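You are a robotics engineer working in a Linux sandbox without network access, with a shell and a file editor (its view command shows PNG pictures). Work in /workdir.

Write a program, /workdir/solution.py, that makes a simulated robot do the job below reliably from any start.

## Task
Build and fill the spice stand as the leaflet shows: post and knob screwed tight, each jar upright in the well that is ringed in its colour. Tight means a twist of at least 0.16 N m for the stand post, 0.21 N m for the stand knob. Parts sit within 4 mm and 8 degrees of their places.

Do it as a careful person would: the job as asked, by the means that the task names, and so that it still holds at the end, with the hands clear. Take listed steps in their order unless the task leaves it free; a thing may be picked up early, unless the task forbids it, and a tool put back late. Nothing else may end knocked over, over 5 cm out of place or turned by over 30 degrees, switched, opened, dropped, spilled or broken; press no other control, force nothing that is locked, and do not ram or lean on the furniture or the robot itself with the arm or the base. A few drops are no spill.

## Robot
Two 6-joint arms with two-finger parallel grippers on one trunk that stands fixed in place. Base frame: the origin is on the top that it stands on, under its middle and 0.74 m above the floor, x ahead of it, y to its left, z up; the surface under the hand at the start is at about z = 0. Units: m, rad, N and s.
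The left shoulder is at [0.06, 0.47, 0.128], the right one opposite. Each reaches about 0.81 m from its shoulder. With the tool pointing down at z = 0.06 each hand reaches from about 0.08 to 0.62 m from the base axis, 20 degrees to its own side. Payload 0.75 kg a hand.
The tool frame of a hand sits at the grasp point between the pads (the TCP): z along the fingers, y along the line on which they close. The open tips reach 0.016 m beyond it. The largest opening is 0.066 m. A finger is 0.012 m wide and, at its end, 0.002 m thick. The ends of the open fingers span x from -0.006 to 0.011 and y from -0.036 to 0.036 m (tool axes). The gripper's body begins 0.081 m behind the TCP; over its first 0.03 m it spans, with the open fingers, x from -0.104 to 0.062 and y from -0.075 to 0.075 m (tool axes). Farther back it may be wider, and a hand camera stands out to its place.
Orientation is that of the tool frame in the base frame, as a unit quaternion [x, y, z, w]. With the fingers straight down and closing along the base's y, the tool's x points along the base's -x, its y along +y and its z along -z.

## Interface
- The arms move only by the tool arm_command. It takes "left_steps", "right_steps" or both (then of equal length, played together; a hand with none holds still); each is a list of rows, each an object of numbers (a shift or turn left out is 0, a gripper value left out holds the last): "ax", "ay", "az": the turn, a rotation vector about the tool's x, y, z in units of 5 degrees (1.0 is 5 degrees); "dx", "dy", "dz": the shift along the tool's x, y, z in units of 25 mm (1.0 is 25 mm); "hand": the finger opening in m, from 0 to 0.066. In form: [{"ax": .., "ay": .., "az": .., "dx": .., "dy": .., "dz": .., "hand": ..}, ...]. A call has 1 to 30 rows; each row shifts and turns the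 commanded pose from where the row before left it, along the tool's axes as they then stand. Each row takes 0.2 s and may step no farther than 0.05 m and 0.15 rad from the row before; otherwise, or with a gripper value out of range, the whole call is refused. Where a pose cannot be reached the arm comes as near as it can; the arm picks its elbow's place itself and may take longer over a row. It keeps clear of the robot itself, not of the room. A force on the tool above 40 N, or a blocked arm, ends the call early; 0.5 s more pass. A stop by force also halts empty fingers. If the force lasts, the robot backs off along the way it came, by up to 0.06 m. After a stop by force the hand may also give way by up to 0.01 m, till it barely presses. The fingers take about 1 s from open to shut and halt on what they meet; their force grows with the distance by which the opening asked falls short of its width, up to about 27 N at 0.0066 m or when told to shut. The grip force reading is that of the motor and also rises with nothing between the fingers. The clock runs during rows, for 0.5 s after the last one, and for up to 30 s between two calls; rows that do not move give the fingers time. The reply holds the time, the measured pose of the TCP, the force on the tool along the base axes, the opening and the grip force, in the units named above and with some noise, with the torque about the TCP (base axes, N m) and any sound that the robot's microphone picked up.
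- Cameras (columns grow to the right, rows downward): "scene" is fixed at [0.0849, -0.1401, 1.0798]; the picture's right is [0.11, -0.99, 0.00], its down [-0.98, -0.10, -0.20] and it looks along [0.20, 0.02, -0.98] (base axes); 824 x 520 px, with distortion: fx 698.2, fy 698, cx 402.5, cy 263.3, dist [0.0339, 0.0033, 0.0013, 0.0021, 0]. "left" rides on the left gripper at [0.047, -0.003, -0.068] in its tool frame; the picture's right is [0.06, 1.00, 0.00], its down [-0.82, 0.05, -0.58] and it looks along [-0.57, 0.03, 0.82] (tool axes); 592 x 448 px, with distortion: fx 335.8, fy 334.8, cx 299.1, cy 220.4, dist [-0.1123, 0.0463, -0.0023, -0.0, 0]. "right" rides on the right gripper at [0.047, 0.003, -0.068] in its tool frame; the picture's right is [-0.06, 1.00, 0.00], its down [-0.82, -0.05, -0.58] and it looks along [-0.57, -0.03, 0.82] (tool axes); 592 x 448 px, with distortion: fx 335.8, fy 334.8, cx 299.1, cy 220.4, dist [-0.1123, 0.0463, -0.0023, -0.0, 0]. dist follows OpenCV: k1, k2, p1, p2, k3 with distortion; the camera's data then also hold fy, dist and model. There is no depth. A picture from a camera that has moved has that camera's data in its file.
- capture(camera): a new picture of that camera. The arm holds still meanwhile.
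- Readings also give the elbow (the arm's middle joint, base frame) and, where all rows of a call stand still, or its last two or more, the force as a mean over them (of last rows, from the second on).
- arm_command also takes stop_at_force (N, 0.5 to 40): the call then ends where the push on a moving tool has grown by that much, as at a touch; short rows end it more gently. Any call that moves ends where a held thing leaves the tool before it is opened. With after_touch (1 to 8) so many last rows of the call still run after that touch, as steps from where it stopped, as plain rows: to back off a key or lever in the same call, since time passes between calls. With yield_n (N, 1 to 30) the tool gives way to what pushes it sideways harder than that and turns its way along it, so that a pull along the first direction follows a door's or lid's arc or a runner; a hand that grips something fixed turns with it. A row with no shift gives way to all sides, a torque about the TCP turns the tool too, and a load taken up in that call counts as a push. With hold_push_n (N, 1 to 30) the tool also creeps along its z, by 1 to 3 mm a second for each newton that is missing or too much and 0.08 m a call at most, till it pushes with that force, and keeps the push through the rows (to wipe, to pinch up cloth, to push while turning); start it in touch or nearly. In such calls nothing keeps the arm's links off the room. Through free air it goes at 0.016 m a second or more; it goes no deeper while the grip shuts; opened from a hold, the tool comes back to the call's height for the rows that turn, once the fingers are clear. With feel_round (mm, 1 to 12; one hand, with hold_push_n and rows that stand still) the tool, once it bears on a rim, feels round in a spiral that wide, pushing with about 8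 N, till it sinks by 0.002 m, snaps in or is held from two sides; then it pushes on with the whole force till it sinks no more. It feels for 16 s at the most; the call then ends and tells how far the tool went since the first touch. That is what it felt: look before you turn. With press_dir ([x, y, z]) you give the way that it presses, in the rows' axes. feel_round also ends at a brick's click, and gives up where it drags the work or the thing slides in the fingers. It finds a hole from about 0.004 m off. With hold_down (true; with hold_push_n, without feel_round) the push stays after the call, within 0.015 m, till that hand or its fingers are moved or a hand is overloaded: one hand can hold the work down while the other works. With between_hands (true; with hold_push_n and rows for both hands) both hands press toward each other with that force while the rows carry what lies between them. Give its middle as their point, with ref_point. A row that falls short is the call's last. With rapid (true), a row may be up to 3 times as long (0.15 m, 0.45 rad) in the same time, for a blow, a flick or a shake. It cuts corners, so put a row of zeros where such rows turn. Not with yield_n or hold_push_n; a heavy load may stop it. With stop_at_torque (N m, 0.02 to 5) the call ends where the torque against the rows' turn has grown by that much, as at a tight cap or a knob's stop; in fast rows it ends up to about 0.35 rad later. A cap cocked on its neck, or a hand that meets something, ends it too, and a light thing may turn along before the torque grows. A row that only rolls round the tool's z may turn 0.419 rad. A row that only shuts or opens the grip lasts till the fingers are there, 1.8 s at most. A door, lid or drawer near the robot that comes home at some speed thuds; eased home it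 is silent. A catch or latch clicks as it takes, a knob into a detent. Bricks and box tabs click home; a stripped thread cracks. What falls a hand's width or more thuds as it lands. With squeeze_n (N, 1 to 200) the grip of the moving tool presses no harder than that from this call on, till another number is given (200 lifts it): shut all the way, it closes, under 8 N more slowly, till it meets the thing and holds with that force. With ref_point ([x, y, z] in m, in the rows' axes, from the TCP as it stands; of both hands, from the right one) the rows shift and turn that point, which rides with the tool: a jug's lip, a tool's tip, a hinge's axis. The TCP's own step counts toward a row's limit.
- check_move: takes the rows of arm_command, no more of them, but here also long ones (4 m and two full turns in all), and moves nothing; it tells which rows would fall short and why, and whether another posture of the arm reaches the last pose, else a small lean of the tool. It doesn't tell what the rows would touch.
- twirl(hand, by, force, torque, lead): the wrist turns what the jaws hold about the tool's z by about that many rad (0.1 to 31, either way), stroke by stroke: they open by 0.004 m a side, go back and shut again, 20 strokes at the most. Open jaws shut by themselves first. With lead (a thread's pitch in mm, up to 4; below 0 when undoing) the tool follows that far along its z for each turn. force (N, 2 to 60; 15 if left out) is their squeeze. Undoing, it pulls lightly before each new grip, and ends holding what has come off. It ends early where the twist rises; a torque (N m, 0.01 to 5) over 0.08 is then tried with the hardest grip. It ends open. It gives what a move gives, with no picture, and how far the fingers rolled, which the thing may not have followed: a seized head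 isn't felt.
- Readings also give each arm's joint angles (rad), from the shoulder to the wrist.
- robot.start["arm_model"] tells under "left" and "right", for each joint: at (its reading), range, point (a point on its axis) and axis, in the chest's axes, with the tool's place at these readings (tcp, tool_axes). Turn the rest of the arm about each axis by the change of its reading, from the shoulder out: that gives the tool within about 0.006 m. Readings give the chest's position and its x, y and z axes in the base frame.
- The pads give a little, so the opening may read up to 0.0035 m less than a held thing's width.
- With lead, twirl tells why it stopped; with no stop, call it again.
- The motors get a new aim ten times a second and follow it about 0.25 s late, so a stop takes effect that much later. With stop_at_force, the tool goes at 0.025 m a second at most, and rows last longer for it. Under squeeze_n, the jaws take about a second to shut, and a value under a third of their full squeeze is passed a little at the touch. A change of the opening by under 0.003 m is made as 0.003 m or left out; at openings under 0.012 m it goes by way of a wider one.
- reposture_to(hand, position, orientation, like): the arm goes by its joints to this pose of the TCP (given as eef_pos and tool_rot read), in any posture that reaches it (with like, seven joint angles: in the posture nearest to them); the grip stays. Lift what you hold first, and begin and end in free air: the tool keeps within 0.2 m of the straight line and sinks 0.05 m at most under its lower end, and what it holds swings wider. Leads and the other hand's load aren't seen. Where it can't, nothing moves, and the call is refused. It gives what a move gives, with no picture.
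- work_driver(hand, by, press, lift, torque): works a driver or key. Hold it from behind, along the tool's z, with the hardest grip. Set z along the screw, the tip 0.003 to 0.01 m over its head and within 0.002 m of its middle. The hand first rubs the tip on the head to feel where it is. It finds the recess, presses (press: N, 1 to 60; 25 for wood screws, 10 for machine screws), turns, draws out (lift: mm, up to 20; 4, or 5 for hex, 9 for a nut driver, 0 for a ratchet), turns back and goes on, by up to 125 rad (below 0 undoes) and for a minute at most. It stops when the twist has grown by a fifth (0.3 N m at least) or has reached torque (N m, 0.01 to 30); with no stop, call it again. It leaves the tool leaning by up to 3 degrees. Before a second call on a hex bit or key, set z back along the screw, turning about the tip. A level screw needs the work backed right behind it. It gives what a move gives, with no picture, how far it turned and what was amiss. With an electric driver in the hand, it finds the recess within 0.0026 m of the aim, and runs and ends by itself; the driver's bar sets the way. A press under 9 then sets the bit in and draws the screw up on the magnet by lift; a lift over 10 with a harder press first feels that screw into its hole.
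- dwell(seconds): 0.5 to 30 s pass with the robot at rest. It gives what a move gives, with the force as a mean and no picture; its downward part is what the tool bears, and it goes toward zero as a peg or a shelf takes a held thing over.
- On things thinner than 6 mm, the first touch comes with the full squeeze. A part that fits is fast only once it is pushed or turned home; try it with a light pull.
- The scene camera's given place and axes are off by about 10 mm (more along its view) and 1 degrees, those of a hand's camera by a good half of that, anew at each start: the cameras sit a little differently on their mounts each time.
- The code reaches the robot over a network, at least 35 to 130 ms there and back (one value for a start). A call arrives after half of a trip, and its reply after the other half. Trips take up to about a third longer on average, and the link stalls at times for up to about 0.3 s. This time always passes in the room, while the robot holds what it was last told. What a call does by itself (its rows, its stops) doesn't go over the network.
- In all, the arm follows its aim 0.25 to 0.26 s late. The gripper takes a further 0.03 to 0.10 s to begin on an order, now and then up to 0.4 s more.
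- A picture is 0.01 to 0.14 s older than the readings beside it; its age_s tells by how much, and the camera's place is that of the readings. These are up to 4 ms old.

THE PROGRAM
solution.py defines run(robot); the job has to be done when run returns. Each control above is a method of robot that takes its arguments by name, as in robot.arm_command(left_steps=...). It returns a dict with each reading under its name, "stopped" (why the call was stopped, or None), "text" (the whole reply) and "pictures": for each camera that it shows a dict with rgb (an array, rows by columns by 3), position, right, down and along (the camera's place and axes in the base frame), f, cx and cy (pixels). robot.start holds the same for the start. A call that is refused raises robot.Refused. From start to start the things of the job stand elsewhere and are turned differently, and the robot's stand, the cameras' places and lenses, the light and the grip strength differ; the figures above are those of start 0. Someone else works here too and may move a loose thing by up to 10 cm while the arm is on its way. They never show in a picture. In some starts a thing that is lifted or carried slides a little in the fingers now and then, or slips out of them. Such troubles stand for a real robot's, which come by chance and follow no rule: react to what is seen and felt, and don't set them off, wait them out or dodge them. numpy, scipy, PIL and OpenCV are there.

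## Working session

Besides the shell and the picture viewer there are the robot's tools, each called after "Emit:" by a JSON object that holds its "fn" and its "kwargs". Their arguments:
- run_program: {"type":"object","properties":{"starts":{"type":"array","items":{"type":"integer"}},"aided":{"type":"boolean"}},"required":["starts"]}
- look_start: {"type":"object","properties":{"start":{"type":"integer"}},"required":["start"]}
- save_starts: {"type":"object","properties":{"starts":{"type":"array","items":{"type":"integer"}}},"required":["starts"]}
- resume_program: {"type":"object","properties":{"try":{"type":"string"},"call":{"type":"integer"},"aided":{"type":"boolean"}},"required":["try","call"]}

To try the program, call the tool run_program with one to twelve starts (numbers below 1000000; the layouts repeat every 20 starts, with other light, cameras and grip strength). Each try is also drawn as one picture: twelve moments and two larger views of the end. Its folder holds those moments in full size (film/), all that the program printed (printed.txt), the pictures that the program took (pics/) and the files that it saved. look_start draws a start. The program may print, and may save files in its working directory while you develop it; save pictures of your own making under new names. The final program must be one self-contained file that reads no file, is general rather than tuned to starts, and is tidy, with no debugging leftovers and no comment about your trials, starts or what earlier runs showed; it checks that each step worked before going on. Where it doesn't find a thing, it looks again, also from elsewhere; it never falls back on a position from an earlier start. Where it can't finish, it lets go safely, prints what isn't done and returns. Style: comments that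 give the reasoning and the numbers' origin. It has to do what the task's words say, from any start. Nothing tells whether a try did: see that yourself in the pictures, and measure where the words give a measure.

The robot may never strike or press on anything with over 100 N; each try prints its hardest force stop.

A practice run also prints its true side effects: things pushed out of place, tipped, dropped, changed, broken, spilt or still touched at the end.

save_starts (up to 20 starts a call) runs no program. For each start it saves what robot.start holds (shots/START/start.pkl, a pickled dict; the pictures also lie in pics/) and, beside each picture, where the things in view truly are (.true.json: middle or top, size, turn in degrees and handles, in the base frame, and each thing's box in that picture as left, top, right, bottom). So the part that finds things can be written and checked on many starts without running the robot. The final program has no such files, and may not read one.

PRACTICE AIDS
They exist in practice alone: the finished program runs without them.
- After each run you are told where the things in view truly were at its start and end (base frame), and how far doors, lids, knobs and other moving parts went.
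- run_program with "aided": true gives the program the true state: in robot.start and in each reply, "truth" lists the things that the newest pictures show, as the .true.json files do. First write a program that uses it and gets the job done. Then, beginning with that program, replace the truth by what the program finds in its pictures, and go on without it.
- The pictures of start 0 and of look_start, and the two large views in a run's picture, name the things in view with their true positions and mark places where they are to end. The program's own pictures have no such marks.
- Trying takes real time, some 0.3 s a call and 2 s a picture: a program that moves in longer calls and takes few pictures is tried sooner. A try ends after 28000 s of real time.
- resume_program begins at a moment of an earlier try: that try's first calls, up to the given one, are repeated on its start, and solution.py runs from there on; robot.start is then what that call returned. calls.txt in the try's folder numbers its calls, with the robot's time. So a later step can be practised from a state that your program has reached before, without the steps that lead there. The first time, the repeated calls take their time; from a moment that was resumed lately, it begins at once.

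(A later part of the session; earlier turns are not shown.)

View /workdir/v.png

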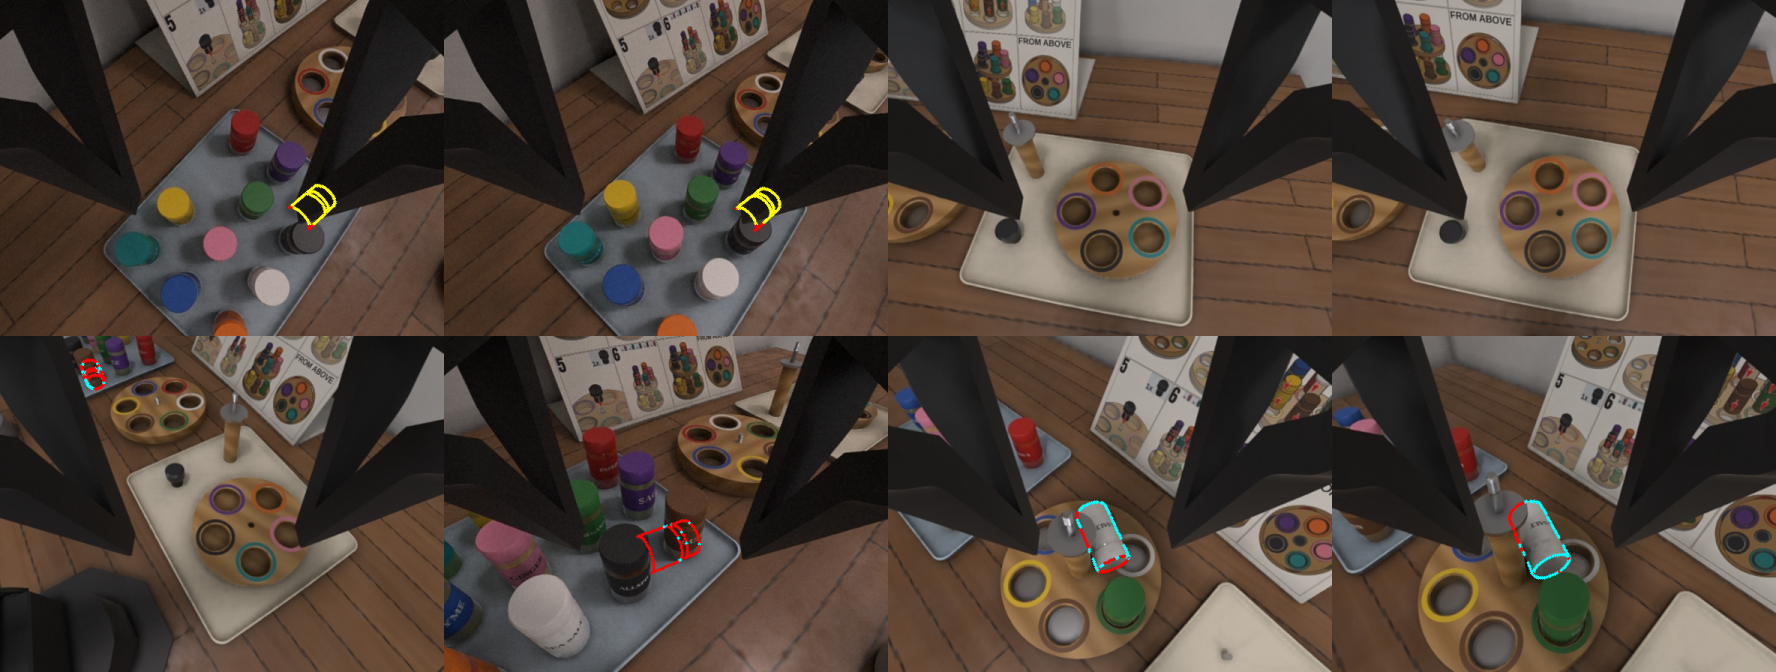

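```bash
cd /workdir && ls && wc -l src/*.py && cat src/a_base.py src/b_parts.py
```

```text
__pycache__
build.sh
dbg.py
dump.py
ed.py
exp.py
geo.py
kin.py
lg.sh
lib.py
m1.py
mkwhich.py
mont.py
pics
prim.py
rows.pkl
runs
shots
sm.sh
solution.py
spy.py
src
src_b
src_old
start0
t1.py
t10.py
t11.py
t12.py
t13.py
t14.py
t15.py
t16.py
t17.py
t17b.py
t18.py
t19.py
t2.py
t20.py
t21.py
t22.py
t23.py
t24.py
t25.py
t26.py
t27.py
t28.py
t29.py
t3.py
t4.py
t5.py
t6.py
t7.py
t8.py
t9.py
tmp
v.png
v0.py
which.py
x1.py
x2.py
x3.py
x4.py
x5.py
x6.py
x7.py
x8.py
  117 src/a_base.py
  210 src/b_parts.py
  302 src/c_vision.py
   86 src/d_linkage.py
   74 src/e_room.py
  250 src/f_arm.py
  279 src/g_lookout.py
  100 src/h_plan.py
  391 src/i_job.py
 1809 total
"""Build and fill the spice stand.

The leaflet's order: post onto the foot, six jars into the foot, tier onto the post, knob onto
the post, five jars into the tier.

The arms' readings are millimetres and degrees off, so the program first calibrates each hand:
its camera against its fingers, and its joints against the coloured rings of the foot. Every part
is then found by fitting its outline to a hand camera's picture: before it is gripped, while it
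is held, and after it is let go.

Lengths are in m and angles in rad. A pose is a 4 x 4 matrix. The parts' sizes and colours were
measured in the hand cameras' pictures, the gripper's in the robot's description and in pictures.
"""
import collections
import contextlib
import copy
import functools
import itertools

import cv2
import numpy as np
from scipy.optimize import least_squares
from scipy.spatial.transform import Rotation

UP = np.array([0.0, 0.0, 1.0])
DEG = np.pi / 180


class Trouble(Exception):
    """A step did not work; the message says what was seen or felt."""


# ---------------------------------------------------------------------------------------------
# Poses

def pose(rot=None, at=(0, 0, 0)):
    T = np.eye(4)
    T[:3, 3] = at
    if rot is not None:
        T[:3, :3] = rot
    return T


def shift(x=0.0, y=0.0, z=0.0):
    return pose(at=(x, y, z))


def rot_y(a):
    return np.array([[np.cos(a), 0, np.sin(a)], [0, 1, 0], [-np.sin(a), 0, np.cos(a)]])


def rot_z(a):
    return np.array([[np.cos(a), -np.sin(a), 0], [np.sin(a), np.cos(a), 0], [0, 0, 1]])


def inverse(T):
    return pose(T[:3, :3].T, -T[:3, :3].T @ T[:3, 3])


def apply(T, points):
    return np.asarray(points) @ T[:3, :3].T + T[:3, 3]


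def from_vector(x):
    """The pose of a shift x[:3] and a rotation vector x[3:]."""
    return pose(cv2.Rodrigues(np.array(x[3:], float))[0], x[:3])


def to_vector(T):
    return np.r_[T[:3, 3], Rotation.from_matrix(T[:3, :3]).as_rotvec()]


def blend(A, B, share):
    """The pose that lies this share of the way from A to B."""
    turn = to_vector(inverse(A) @ B)[3:] * share
    return pose(A[:3, :3] @ cv2.Rodrigues(turn)[0], A[:3, 3] + share * (B[:3, 3] - A[:3, 3]))


def unit(v):
    return v / (np.linalg.norm(v, axis=-1, keepdims=True) + 1e-12)


def wrap(a):
    return (a + np.pi) % (2 * np.pi) - np.pi


def bearing(v):
    return np.arctan2(v[1], v[0])


def lean(T):
    """The angle between a pose's z axis and the vertical."""
    return np.arccos(np.clip(T[2, 2], -1, 1))


def apart(A, B):
    """The distance between two poses, seen from above."""
    return np.linalg.norm(A[:2, 3] - B[:2, 3])


def turn_onto(a, b):
    """The smallest rotation that takes the direction a to the direction b."""
    axis = np.cross(a, b)
    return cv2.Rodrigues(unit(axis) * np.arctan2(np.linalg.norm(axis), a @ b))[0]


def circle(n):
    a = np.linspace(0, 2 * np.pi, n, endpoint=False)
    return np.c_[np.cos(a), np.sin(a), np.zeros(n)]


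def facing(heading, tilt=0.0):
    """Tool axes with the fingers down and the camera looking toward `heading`; a positive
    `tilt` swings the fingertips that way too. The pads stay upright."""
    return rot_z(heading) @ rot_y(-tilt) @ np.diag([-1.0, 1.0, -1.0])


# ---------------------------------------------------------------------------------------------
# What the parts look like

# Mean RGB of each surface in the hand cameras' pictures, scaled so that the foot's white ring
# has the value of "ring".
PAINTS = {
    "green": (53, 93, 50), "white": (165, 160, 150), "red": (142, 43, 37),
    "blue": (45, 67, 116), "yellow": (165, 138, 38), "brown": (90, 65, 46),
    "pink": (155, 95, 108), "orange": (168, 86, 37), "purple": (78, 52, 101),
    "black": (46, 45, 43), "teal": (37, 105, 103), "wood": (134, 102, 62),
    "ring": (188, 181, 169), "steel": (112, 111, 108), "finger": (32, 30, 27),
    "gloss": (57, 48, 39),  # The knob's black sides, which mirror the wood round them.
}


def tint(rgb):
    """Colour without brightness. The 6 grey levels added keep dark, grainy pixels neutral."""
    rgb = np.asarray(rgb, np.float32) + 6
    return rgb / rgb.sum(-1, keepdims=True)


def likeness(rgb, paint):
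    """0 to 1: how well pixels match a paint. Colour casts move the tint by about 0.03; a sheen
    takes up to half of its strength but leaves the hue; sides are half as bright as tops."""
    paint = np.asarray(paint, np.float32)
    hue, off = tint(paint) - 1 / 3, tint(rgb) - tint(paint)
    strength = np.linalg.norm(hue, axis=-1)
    stronger = (off * unit(hue)).sum(-1)
    aside = (off * off).sum(-1) - stronger ** 2
    allowed = 0.035 + strength * np.where(stronger > 0, 0.1, 0.25)
    light = np.log((rgb.sum(-1) + 30) / (paint.sum(-1) + 30))
    light = light - np.clip(light, -0.6, 0.25)
    return np.nan_to_num(np.exp(-0.5 * (aside / 0.035 ** 2 + (stronger / allowed) ** 2
                                        + (light / 0.35) ** 2)))


def skin_of(solids):
    """Points about 10 mm apart on the rims and sides of cylinders (radius, bottom, top)."""
    return np.vstack([r * circle(max(int(r / 0.0016), 4)) + z * UP for r, low, high in solids
                      for z in np.linspace(low, high, 2 + int((high - low) / 0.015))])


# Each model below tells, for an eye at a given place in its frame, the edges that show: points
# on them, their directions, the direction into the painted side, and that side's paint. A part's
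# `solids` are the cylinders that enclose it.

class Plate:
    """A round plate with ringed wells. Its frame is in the middle of its top face, turned as in
    the leaflet's view from above."""
    RING_IN, RING_OUT = 0.0232, 0.0284
    behind = PAINTS["wood"]

    def __init__(self, name, colours, first, pitch, radius, height, depth, stud=0.0):
        self.name, self.colours = name, colours
        self.radius, self.height, self.depth, self.stud = radius, height, depth, stud
        self.solids = [(radius, -height, 0.0), (0.004, 0.0, stud)]
        self.middle = np.zeros(3)
        self.skin = skin_of(self.solids)
        self.wells = dict(zip(colours, pitch * circle(len(colours)) @ rot_z(first).T))

    def edges(self, eye):
        out = np.tile(circle(48), (len(self.colours), 1))
        middles = np.repeat(list(self.wells.values()), 48, axis=0)
        paints = np.repeat([PAINTS[c] for c in self.colours], 48, axis=0)
        return middles + self.RING_OUT * out, np.cross(UP, out), -out, paints


class Turned:
    """A part that is round about its z axis, with its frame in the middle of its underside.
    `outline` runs from the bottom up as (radius, height, paint of the face that follows), in mm;
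    glass and faces of no fixed look have no paint."""
    behind = None

    def __init__(self, name, outline):
        self.name = name
        self.corners = np.array([(r, z) for r, z, _ in outline]) / 1000
        self.paints = [paint for _, _, paint in outline]
        self.radius, self.height = self.corners.max(axis=0)
        self.middle = 0.6 * self.height * UP  # Of what is painted, and so of what a fit rests on.
        self.solids = []
        for (r0, z0), (r1, z1) in zip(self.corners, self.corners[1:]):
            if z1 > z0 and self.solids and abs(self.solids[-1][0] - r0) < 0.001:
                self.solids[-1][2] = z1
            elif z1 > z0:
                self.solids.append([max(r0, r1), z0, z1])
        self.skin = skin_of(self.solids)

    def radius_at(self, z):
        r, h = self.corners.T
        return np.interp(z, h + 1e-7 * np.arange(len(h)), r, left=0, right=0)

    def hides(self, points, eye):
        """Whether the part stands between these points and the eye."""
        steps = np.arange(0.001, 0.12, 0.002)[:, None]
        way = points[:, None] + steps * unit(eye - points)[:, None]
        inside = np.hypot(way[..., 0], way[..., 1]) < self.radius_at(way[..., 2]) - 0.0003
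        return inside.any(axis=1)

    def faces(self, eye, n):
        """For each face: points round its two ends, and which of them look toward the eye."""
        out = circle(n) @ rot_z(bearing(eye)).T
        for (r0, z0), (r1, z1), paint in zip(self.corners, self.corners[1:], self.paints):
            low, high = r0 * out + z0 * UP, r1 * out + z1 * UP
            front = (((z1 - z0) * out + (r0 - r1) * UP) * (eye - low)).sum(axis=1) > 0
            yield low, high, front, paint

    def edges(self, eye, n=48):
        found = []
        faces = list(self.faces(eye, n))
        for face, next_face in zip(faces, faces[1:]):
            rim = face[1]
            for (low, high, front, paint), other, sign in ((face, next_face, -1),
                                                           (next_face, face, 1)):
                # A rim shows where the next face is turned away or has another paint, and all
                # round a level face, which takes the light differently.
                shows = front & (~other[2] | (other[3] != paint) | (low[0, 2] == high[0, 2]))
                if paint and shows.any():
                    found.append((rim[shows], unit(np.cross(UP, rim))[shows],
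                                  sign * unit(high - low)[shows], paint))
        far = np.hypot(eye[0], eye[1])
        for (r0, z0), (r1, z1), paint in zip(self.corners, self.corners[1:], self.paints):
            if paint and r0 == r1 and far > 1.05 * r0:
                z = np.arange(z0 + 0.0015, z1 - 0.001, 0.12 / n)[:, None]
                for sign in (1, -1):
                    out = rot_z(bearing(eye) + sign * np.arccos(r0 / far))[:, 0]
                    found.append((r0 * out + z * UP, 0 * z + UP, 0 * z - out, paint))
        points, along, inward = (np.vstack([f[i] for f in found]) for i in range(3))
        paints = np.vstack([np.tile(PAINTS[f[3]], (len(f[0]), 1)) for f in found])
        seen = ~self.hides(points, eye)
        return points[seen], along[seen], inward[seen], paints[seen]

    def patches(self, eye):
        """Points in the middle of the painted faces that show, and their paints."""
        found = [(low[front] + share * (high - low)[front], paint)
                 for low, high, front, paint in self.faces(eye, 10) for share in (0.25, 0.75)
                 if paint and np.linalg.norm(high[0] - low[0]) > 0.009]
        points = np.vstack([f[0] for f in found])
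        paints = np.vstack([np.tile(PAINTS[f[1]], (len(f[0]), 1)) for f in found])
        seen = ~self.hides(points, eye)
        return points[seen], paints[seen]


class Fingers:
    """The two fingers at a given opening, in the tool frame. Each is a wedge that widens and
    thickens from its tip back; its inner face slopes away from the middle."""
    TIP = 0.0146
    middle, behind = np.zeros(3), None

    def __init__(self, gap):
        self.gap = gap

    def section(self, back, side):
        """One finger's corners this far back from its tip: inner far, inner near, outer near,
        outer far (near is the camera's side)."""
        far, near = -0.0011 - 0.361 * back, 0.0088 + 0.202 * back
        inner = self.gap / 2 - 0.0001 + 0.102 * back
        outer = self.gap / 2 + min(0.0018 + 0.441 * back, 0.030)
        return np.array([(x, side * y, self.TIP - back) for x, y in
                         ((far, inner), (near, inner), (near, outer), (far, outer))])

    def wedge(self, side):
        return np.vstack([self.section(back, side) for back in np.arange(0, 0.07, 0.006)])

    def edges(self, eye):
        found = []
        for side in (1, -1):
            tip, back = self.section(0, side), self.section(0.045, side)
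            for a, b, inward, n in ((tip[0], back[0], (0, side, 0), 20),
                                    (tip[0], tip[1], (0, side, 0), 10),
                                    (tip[2], back[2], (-1, 0, 0), 20)):
                share = np.linspace(0.1, 0.9, n)[:, None]
                found.append((a + share * (b - a), 0 * share + unit(b - a), 0 * share + inward))
        points, along, inward = (np.vstack([f[i] for f in found]) for i in range(3))
        return points, along, inward, np.tile(PAINTS["finger"], (len(points), 1))


FOOT = Plate("foot", ("green", "white", "red", "blue", "yellow", "brown"), first=0.0,
             pitch=0.066, radius=0.098, height=0.028, depth=0.018, stud=0.016)
TIER = Plate("tier", ("pink", "orange", "purple", "black", "teal"), first=18 * DEG,
             pitch=0.057, radius=0.088, height=0.020, depth=0.014)
POST = Turned("post", [(0, 0, None), (12.5, 0, "wood"), (12.5, 101, None), (21, 101, "steel"),
                       (21, 105, "steel"), (4, 105, None), (4, 139, None), (0, 139, None)])
KNOB = Turned("knob", [(0, 0, "black"), (11, 0, "gloss"), (11, 21, "black"), (16, 21, "gloss"),
                       (16, 34, "black"), (13, 37, "black"), (0, 37, None)])


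def spice_jar(colour):
    # From the bottom up: glass, label, glass, lid. The salt looks the same as its label.
    glass = colour if colour == "white" else None
    return Turned(colour + " jar", [
        (0, 0, None), (17.5, 0, glass), (20, 2.5, glass), (20, 19.6, colour), (20, 53.2, glass),
        (19.8, 60.3, colour), (19.8, 75.5, colour), (18.8, 76.5, colour), (0, 76.5, None)])


JARS = {colour: spice_jar(colour) for colour in FOOT.colours + TIER.colours}

# For each part: the plate that it goes on, its place in that plate's frame, and how far above
# that place it first meets the stud or the well's rim.
SEATS = {POST: (FOOT, np.eye(4), FOOT.stud),
         TIER: (FOOT, shift(z=0.105 + TIER.height), 0.034),
         KNOB: (TIER, np.eye(4), 0.014)}
SEATS.update({JARS[colour]: (plate, shift(*(well - plate.depth * UP)), plate.depth)
              for plate in (FOOT, TIER) for colour, well in plate.wells.items()})
STEPS = [[POST], [JARS[c] for c in FOOT.colours], [TIER], [KNOB], [JARS[c] for c in TIER.colours]]


def names(parts):
    return ", ".join(sorted(part.name for part in parts))
```

```bash
cd /workdir && cat src/i_job.py
```

```text
# ---------------------------------------------------------------------------------------------
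# The job

class Job:
    SHOULDERS = {"left": (0.06, 0.47, 0.128), "right": (0.06, -0.47, 0.128)}
    # In N m as the wrist reads it: half over the least that counts as tight, to allow for the
    # joint's friction; and the most that it reads on a free thread (0.04, with 0.025 of noise).
    TWIST, RUNNING = {POST: 0.24, KNOB: 0.315}, 0.11
    # How far over its seat a screwed part comes to rest on its thread.
    THREAD = {POST: 0.0055, KNOB: 0.008}
    # The hand's aim sinks by this much for a stroke. The arm's give turns that into a push of
    # 2 N per mm, which keeps the stand on the table; a harder one lets the knob drag the tier.
    PRESS = {POST: 0.0045, KNOB: 0.002}

    def __init__(self, robot):
        self.robot, self.room = robot, Room(self.SHOULDERS.values())
        self.places = self.room.places
        self.arms = [Arm(robot, side, Linkage(at), self.room)
                     for side, at in self.SHOULDERS.items()]
        self.lookout = Lookout(self.room, self.arms)
        self.came_from = None  # Where the part in hand was taken.
        self.relayed, self.tries, self.troubled = set(), collections.Counter(), False

    def seat(self, part):
        plate, place, _ = SEATS[part]
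        return self.places[plate] @ place

    def posture(self, arm, part, T, *how):
        tool, _ = best_posture(arm, part, T, *how)
        if tool is None:
            raise Trouble(f"the {arm.side} hand has no room for the {part.name}")
        return tool

    # Taking and leaving

    def see(self, arm, part, others=()):
        """Measure a part and others from where the hand is; all must be where they were."""
        self.lookout.unsure.add(part)
        self.lookout.review(arm.look(), {part, *others})
        if self.lookout.unsure:
            raise Trouble("not where expected: " + names(self.lookout.unsure))

    def centre(self, arm, part, grip):
        """With the open fingers round a part, put them right by what the camera shows."""
        within = 0.0012 if part in self.TWIST else 0.002
        for _ in range(4):
            self.see(arm, part)
            T = min(holding_poses(arm, part, self.places[part], grip.in_hand),
                    key=lambda T: np.linalg.norm(T - arm.tool()))
            if apart(T, arm.tool()) < 1.2 * within and abs((T - arm.tool())[2, 3]) < 0.004:
                return
            arm.settle(T, within)

    def approach(self, arm, part, grip):
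        """Look at a part from close by, then lower the open fingers round it."""
        def tool():
            return self.posture(arm, part, self.places[part], grip.in_hand, grip.wide, 0.02)

        arm.grip(grip.wide)
        arm.grip_used = grip
        T = self.posture(arm, part, self.places[part], grip.in_hand, grip.wide, 0.02)
        back = T @ shift(z=-0.075)
        arm.travel(back if arm.clearance(arm.linkage.joints(back)) > 0.01 else arm.above(T, 0.06))
        self.see(arm, part, self.lookout.loose_parts(self.places[part], 0.2))
        T = tool()
        arm.travel(arm.above(T, 0.05))
        if arm.slide(T, stop_at_force=25):
            raise Trouble(f"the hand met something on its way down to the {part.name}")
        self.centre(arm, part, grip)

    def pick(self, arm, part, grip):
        self.approach(arm, part, grip)
        arm.grip(0.0)
        self.came_from = self.places.pop(part)
        arm.held, arm.in_hand = part, inverse(arm.tool()) @ self.came_from
        self.check_hold(arm)
        arm.rise(0.05)
        self.check_hold(arm)

    def check_hold(self, arm):
        if not arm.holds(arm.grip_used):
            raise Trouble(f"the fingers stand {arm.gap * 1000:.0f} mm apart: "
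                          f"they don't hold the {arm.held.name}")

    def let_go(self, arm, T):
        """Open the fingers and rise; the part is then expected at T."""
        part = arm.held
        arm.grip(arm.grip_used.narrow)
        arm.held = None
        self.room.put(part, T)
        self.lookout.unsure.add(part)
        arm.rise(0.04)

    # Putting in place

    def sight(self, arm, watcher):
        """The held part's offset from its seat, and the seat, from one picture by the watcher."""
        plate, place, _ = SEATS[arm.held]
        view = self.lookout.look(watcher)
        if watcher is not arm:
            view.tool = arm.tool()
        self.check_hold(arm)
        self.lookout.measure_held(arm, view)
        fit, shown = self.lookout.near(view, plate, 0.008)
        if fit:
            self.room.put(plate, fit.pose)
        elif shown > 0.2:
            self.lookout.unsure.add(plate)
            raise Trouble(f"the {plate.name} is not where it was")
        seat = (fit.pose if fit else self.places[plate]) @ place
        return inverse(seat) @ view.tool @ arm.in_hand, seat

    def seating(self, arm, seat):
        """The tool's pose with the held part in its seat."""
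        part = arm.held
        return self.posture(arm, part, seat, arm.in_hand, arm.grip_used.narrow, hover(part),
                            wiggle(part))

    def align(self, arm, watcher):
        """Bring the held part over its stud or well. Gives the tool's pose for its seat."""
        part, height = arm.held, hover(arm.held)
        # The chamfers catch 2 mm on a stud and 3.5 mm in a well; each move errs by 0.8 mm.
        within = 0.0013 if part in JARS.values() else 0.0008
        for attempt in range(7):
            off, seat = self.sight(arm, watcher)
            T = self.seating(arm, seat)
            if (np.hypot(*off[:2, 3]) < within + 0.00015 * attempt
                    and abs(off[2, 3] - height) < 0.004 and lean(off) < 2 * DEG):
                return T
            if off[2, 3] < height - 0.004:
                arm.rise(height + 0.008 - off[2, 3])
            arm.slide(shift(z=height) @ T)
            arm.settle(shift(z=height) @ T, within, arm.in_hand[:3, 3])
        raise Trouble(f"the {part.name} can't be brought over its place")

    def lower(self, arm, watcher, rest):
        """Carry the held part to its stud or well and lower it till it rests this far over its
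        seat. Gives its pose there."""
        part, entry = arm.held, SEATS[arm.held][2]
        arm.travel(arm.above(self.seating(arm, self.seat(part)), hover(part) + 0.025))
        # The first stage is short, so that a part which lands on the rim is hardly pressed.
        way_in = [(entry - 0.006, 0)]
        if wiggle(part):
            way_in = [(entry - depth, way * wiggle(part))
                      for depth, way in ((0.003, 0), (0.005, 1), (0.008, -1), (0.009, 0))]
        for _ in range(4):
            T = self.align(arm, watcher)
            for stage, way in enumerate([way_in] + 2 * [[(rest - 0.002, 0)]]):
                arm.slide(*(twisted(T, arm.in_hand, *step) for step in way), stop_at_force=25)
                off, seat = self.sight(arm, watcher)
                if off[2, 3] > entry - 0.0025:
                    break
                if stage and off[2, 3] < rest + 0.003:
                    return seat @ off
                arm.trim[2] -= np.clip(off[2, 3] - way[-1][0], -0.004, 0.004)
            arm.rise(hover(part) + 0.01 - off[2, 3])
        raise Trouble(f"the {part.name} doesn't go down into its place")

    def misfit(self, part, off):
        """What is amiss with a part at this offset from its seat, or None. The task allows 4 mm
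        and 8 degrees; the rest is left for the error of the measurement."""
        turn = np.linalg.norm(to_vector(off)[3:]) if isinstance(part, Plate) else lean(off)
        distance = np.linalg.norm(apply(off, part.middle) - part.middle)
        if distance > 0.003 or turn > 5 * DEG:
            return f"the {part.name} is {distance * 1000:.0f} mm and {turn / DEG:.0f} degrees off"
        return None

    def check_seat(self, view, part):
        """Count a part to the stand if this picture shows it in its place."""
        plate, place, _ = SEATS[part]
        on, fit = self.lookout.near(view, plate, 0.008)[0], self.lookout.near(view, part, 0.006)[0]
        if not fit:
            raise Trouble(f"the {part.name} is not seen in its place")
        amiss = self.misfit(part, inverse((on.pose if on else self.places[plate]) @ place) @ fit.pose)
        if amiss:
            self.room.put(part, fit.pose)
            raise Trouble(amiss)
        self.accept(part)

    def accept(self, part):
        self.places[part] = self.seat(part)
        self.room.stand.add(part)
        self.lookout.unsure.discard(part)

    def stroke(self, arm, part):
        """Turn the gripped part as far as the wrist goes; tells whether it has become tight."""
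        arm.slide(shift(z=-self.PRESS[part]) @ arm.linkage.tool(arm.aim))
        easy = hard = 0
        for _ in range(60):
            left = arm.ROLL - arm.command[5]
            if left < 0.04:
                return False
            # The twist grows over the last radian of the thread; that is felt out in small steps.
            if easy < 4:
                arm.roll(0.04)
                twist = -arm.reply[arm.side + "_ft_torque"][2] * arm.tool()[2, 2]
                easy = easy + 1 if twist < self.RUNNING else 0
                hard += twist > self.TWIST[part]
                if hard == 5 or twist > self.TWIST[part] + 0.1:
                    return True
            else:
                arm.roll(left, 0.19, stop_at_torque=0.08)
                easy = 0
        raise Trouble(f"the {part.name} turns stiffly but doesn't get tight")

    def tighten(self, arm, part, grip):
        """Screw down the part that stands on its stud between the fingers. The post takes four
        turns and the knob six."""
        for _ in range(10):
            arm.grip(0.0)
            tight = arm.holds(grip) and self.stroke(arm, part)
            arm.grip(grip.wide)
            if tight:
                arm.rise(0.03)
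                return self.check_seat(arm.look(), part)
            arm.roll(-arm.ROLL - arm.command[5])
            self.lookout.review(arm.look(), [SEATS[part][0]])
            self.centre(arm, part, grip)
        raise Trouble(f"the {part.name} doesn't get tight")

    def post_watcher(self, arm):
        """The held tier fills its own hand's picture, so the other hand watches from the side."""
        watcher = next(other for other in self.arms if other is not arm)
        target = self.places[FOOT][:3, 3] + 0.09 * UP
        for view in self.lookout.views_of(target, 0.36, 46, self.room.stand, [watcher]):
            fit, _ = self.lookout.near(view, FOOT)
            if fit:
                self.room.put(FOOT, fit.pose)
                return watcher
        self.lookout.unsure.add(FOOT)
        raise Trouble(f"the {watcher.side} hand can't watch the post")

    # Setting down elsewhere

    def put_aside(self, arm, spot):
        part = arm.held

        def tool():
            return self.posture(arm, part, spot, arm.in_hand, arm.grip_used.narrow, 0.03)

        arm.travel(arm.above(tool(), 0.04))
        with contextlib.suppress(Trouble):  # The last measurement will do for setting it down.
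            self.lookout.measure_held(arm, arm.look())
        self.check_hold(arm)
        T = tool()
        arm.slide(shift(z=0.012) @ T)
        arm.settle(shift(z=0.012) @ T, 0.004)
        arm.slide(shift(z=-0.002) @ T, stop_at_force=25)
        self.let_go(arm, spot)
        self.see(arm, part)

    def spare_spots(self, part):
        """Places where a part can stand on a flat, bare surface: those that a picture shows in
        one tint all round, away from all that is recorded."""
        spots = grid((0.16, 0.45), (-0.4, 0.4), 0.01) + 0.002 * UP
        rings = np.vstack([r * circle(16) for r in np.array([0.3, 0.7, 1]) * (part.radius + 0.014)])
        bare = np.zeros(len(spots), bool)
        for arm in [arm for arm in self.arms if not arm.held]:
            target = np.array([0.25, 0.2 * arm.linkage.shoulder[1], 0])
            for view in itertools.islice(self.lookout.views_of(target, 0.36, 15, arms=[arm]), 1):
                view = view.without(apply(T, other.skin) for other, T in self.places.items())
                tints = tint(view.colours(view.pixels(spots[:, None] + rings)))
                bare |= abs(tints - tints.mean(axis=1, keepdims=True)).max(axis=(1, 2)) < 0.035
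        room = self.room.clearance(spots[:, None] + 0.015 * UP, -1, [part]) - part.radius
        spots = spots[bare & (room > 0.025)]
        # Those that both arms reach best come first.
        spots = spots[np.argsort(np.max([np.linalg.norm(spots - arm.linkage.shoulder, axis=1)
                                         for arm in self.arms], axis=0))]
        while len(spots):
            yield shift(*spots[0] + (part.height if isinstance(part, Plate) else 0) * UP)
            spots = spots[np.linalg.norm(spots - spots[0], axis=1) > 0.03]

    def tilts(self, part):
        """The tool's tilts in degrees for putting a part in place. Screwing needs none."""
        return [0] if part in self.TWIST else [0, 10, 20, 30, 40]

    def relay(self, part, better_than):
        """Stand a part upright where an arm can take it on to its place, if that makes for two
        moves that are rated better than this. Tells whether it did."""
        lying = lean(self.places[part]) > 45 * DEG
        tilts, moves = [-50, 50, 60, 70] if lying else [-20, 0, 10, 20, 30, 40], []
        for spot in self.spare_spots(part):
            self.room.hands.clear()
            first = best_move(self.arms, part, self.places[part], spot, tilts)
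            second = first and best_move(self.arms, part, spot, self.seat(part), self.tilts(part))
            if second:
                moves.append((min(first[0], second[0]), *first[1:], spot))
            if len(moves) == 6:
                break
        rating, arm, grip, spot = max(moves, key=lambda m: m[0], default=(-1, None, None, None))
        if rating <= better_than:
            return False
        self.lookout.make_way(arm)
        self.pick(arm, part, grip)
        self.put_aside(arm, spot)
        return True

    # The order of work

    def install(self, part):
        """Take a part a step on toward its place, from wherever it is."""
        self.lookout.make_sure()
        off = inverse(self.seat(part)) @ self.places[part]
        if part not in self.TWIST and not self.misfit(part, off):
            return self.accept(part)
        on_stud = (part in self.TWIST and np.hypot(*off[:2, 3]) < 0.004 and lean(off) < 5 * DEG
                   and abs(off[2, 3]) < self.THREAD[part] + 0.003)
        self.room.hands.clear()  # The other hand will be out of the way.
        move = best_move(self.arms, part, self.places[part], self.seat(part), self.tilts(part))
        rating, arm, grip = move or (-1, None, None)
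        # With less than 9 mm to spare, a way in two moves may be the safer one for a jar.
        cramped = rating < 0.009 and part in JARS.values() and part not in self.relayed
        if (cramped or not move) and not on_stud and self.relay(part, rating + 0.003):
            return self.relayed.add(part)
        if not move:
            raise Trouble(f"there is no way to bring the {part.name} to its place")
        self.lookout.make_way(arm)
        if on_stud:
            self.approach(arm, part, grip)
            return self.tighten(arm, part, grip)
        watcher = self.post_watcher(arm) if part is TIER else arm
        self.pick(arm, part, grip)
        if part in self.TWIST:
            self.room.put(part, self.lower(arm, watcher, self.THREAD[part]))
            arm.held = None
            return self.tighten(arm, part, grip)
        self.lower(arm, watcher, 0.0)
        self.let_go(arm, self.seat(part))
        return self.check_seat(self.lookout.look(watcher), part)

    def recover(self):
        """After a trouble: get the hands clear and empty, and doubt what may have been hit."""
        for arm in self.arms:
            arm.read(self.robot.dwell(seconds=0.5))
            if arm.held and not arm.holds(arm.grip_used):
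                part, arm.held = arm.held, None
                below = shift(*(arm.tool() @ arm.in_hand)[:2, 3], self.came_from[2, 3])
                self.room.put(part, below)
                self.lookout.unsure.update(self.lookout.loose_parts(below, 0.15), [FOOT])
            if arm.shut and not arm.held:
                arm.grip(arm.grip_used.narrow)
            if arm.clearance(arm.q()) < arm.MARGIN:
                arm.rise(0.05)
        for arm in self.arms:
            if arm.held:
                self.free_hand(arm)

    def free_hand(self, arm):
        part = arm.held
        back = [self.came_from] if lean(self.came_from) == 0 else []
        for spot in itertools.chain(back, self.spare_spots(part)):
            self.lookout.make_way(arm)
            tool, _ = best_posture(arm, part, spot, arm.in_hand, arm.grip_used.narrow, 0.03)
            if tool is not None:
                return self.put_aside(arm, spot)
        raise Trouble(f"there is no place to set the {part.name} down")

    def attempt(self, step, *arguments):
        """Try a step, after clearing up the last trouble; tells whether it went well."""
        try:
            if self.troubled:
                self.recover()
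                self.troubled = False
            step(*arguments)
        except (Trouble, self.robot.Refused) as trouble:
            print("Trouble:", trouble)
            self.troubled = True
        return not self.troubled

    def next_part(self):
        """The next part in the leaflet's order. Wells far from the jars' side are filled first,
        and a jar that gives trouble waits till the others have made room."""
        for step in STEPS:
            left = [part for part in step if part not in self.room.stand]
            if left:
                return min(left, key=lambda part: (self.tries[part] // 4, self.seat(part)[1, 3]))
        return None

    def work(self):
        ready = any(self.attempt(self.lookout.prepare) for _ in range(4))
        while ready and self.next_part() and self.tries[self.next_part()] < 12:
            part = self.next_part()
            self.tries[part] += 1
            self.attempt(self.install, part)
        any(self.attempt(self.lookout.make_way) for _ in range(4))
        undone = set(SEATS) - self.room.stand
        print("Not in place: " + names(undone) if undone else "The stand is built and filled.")


def run(robot):
    Job(robot).work()
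```

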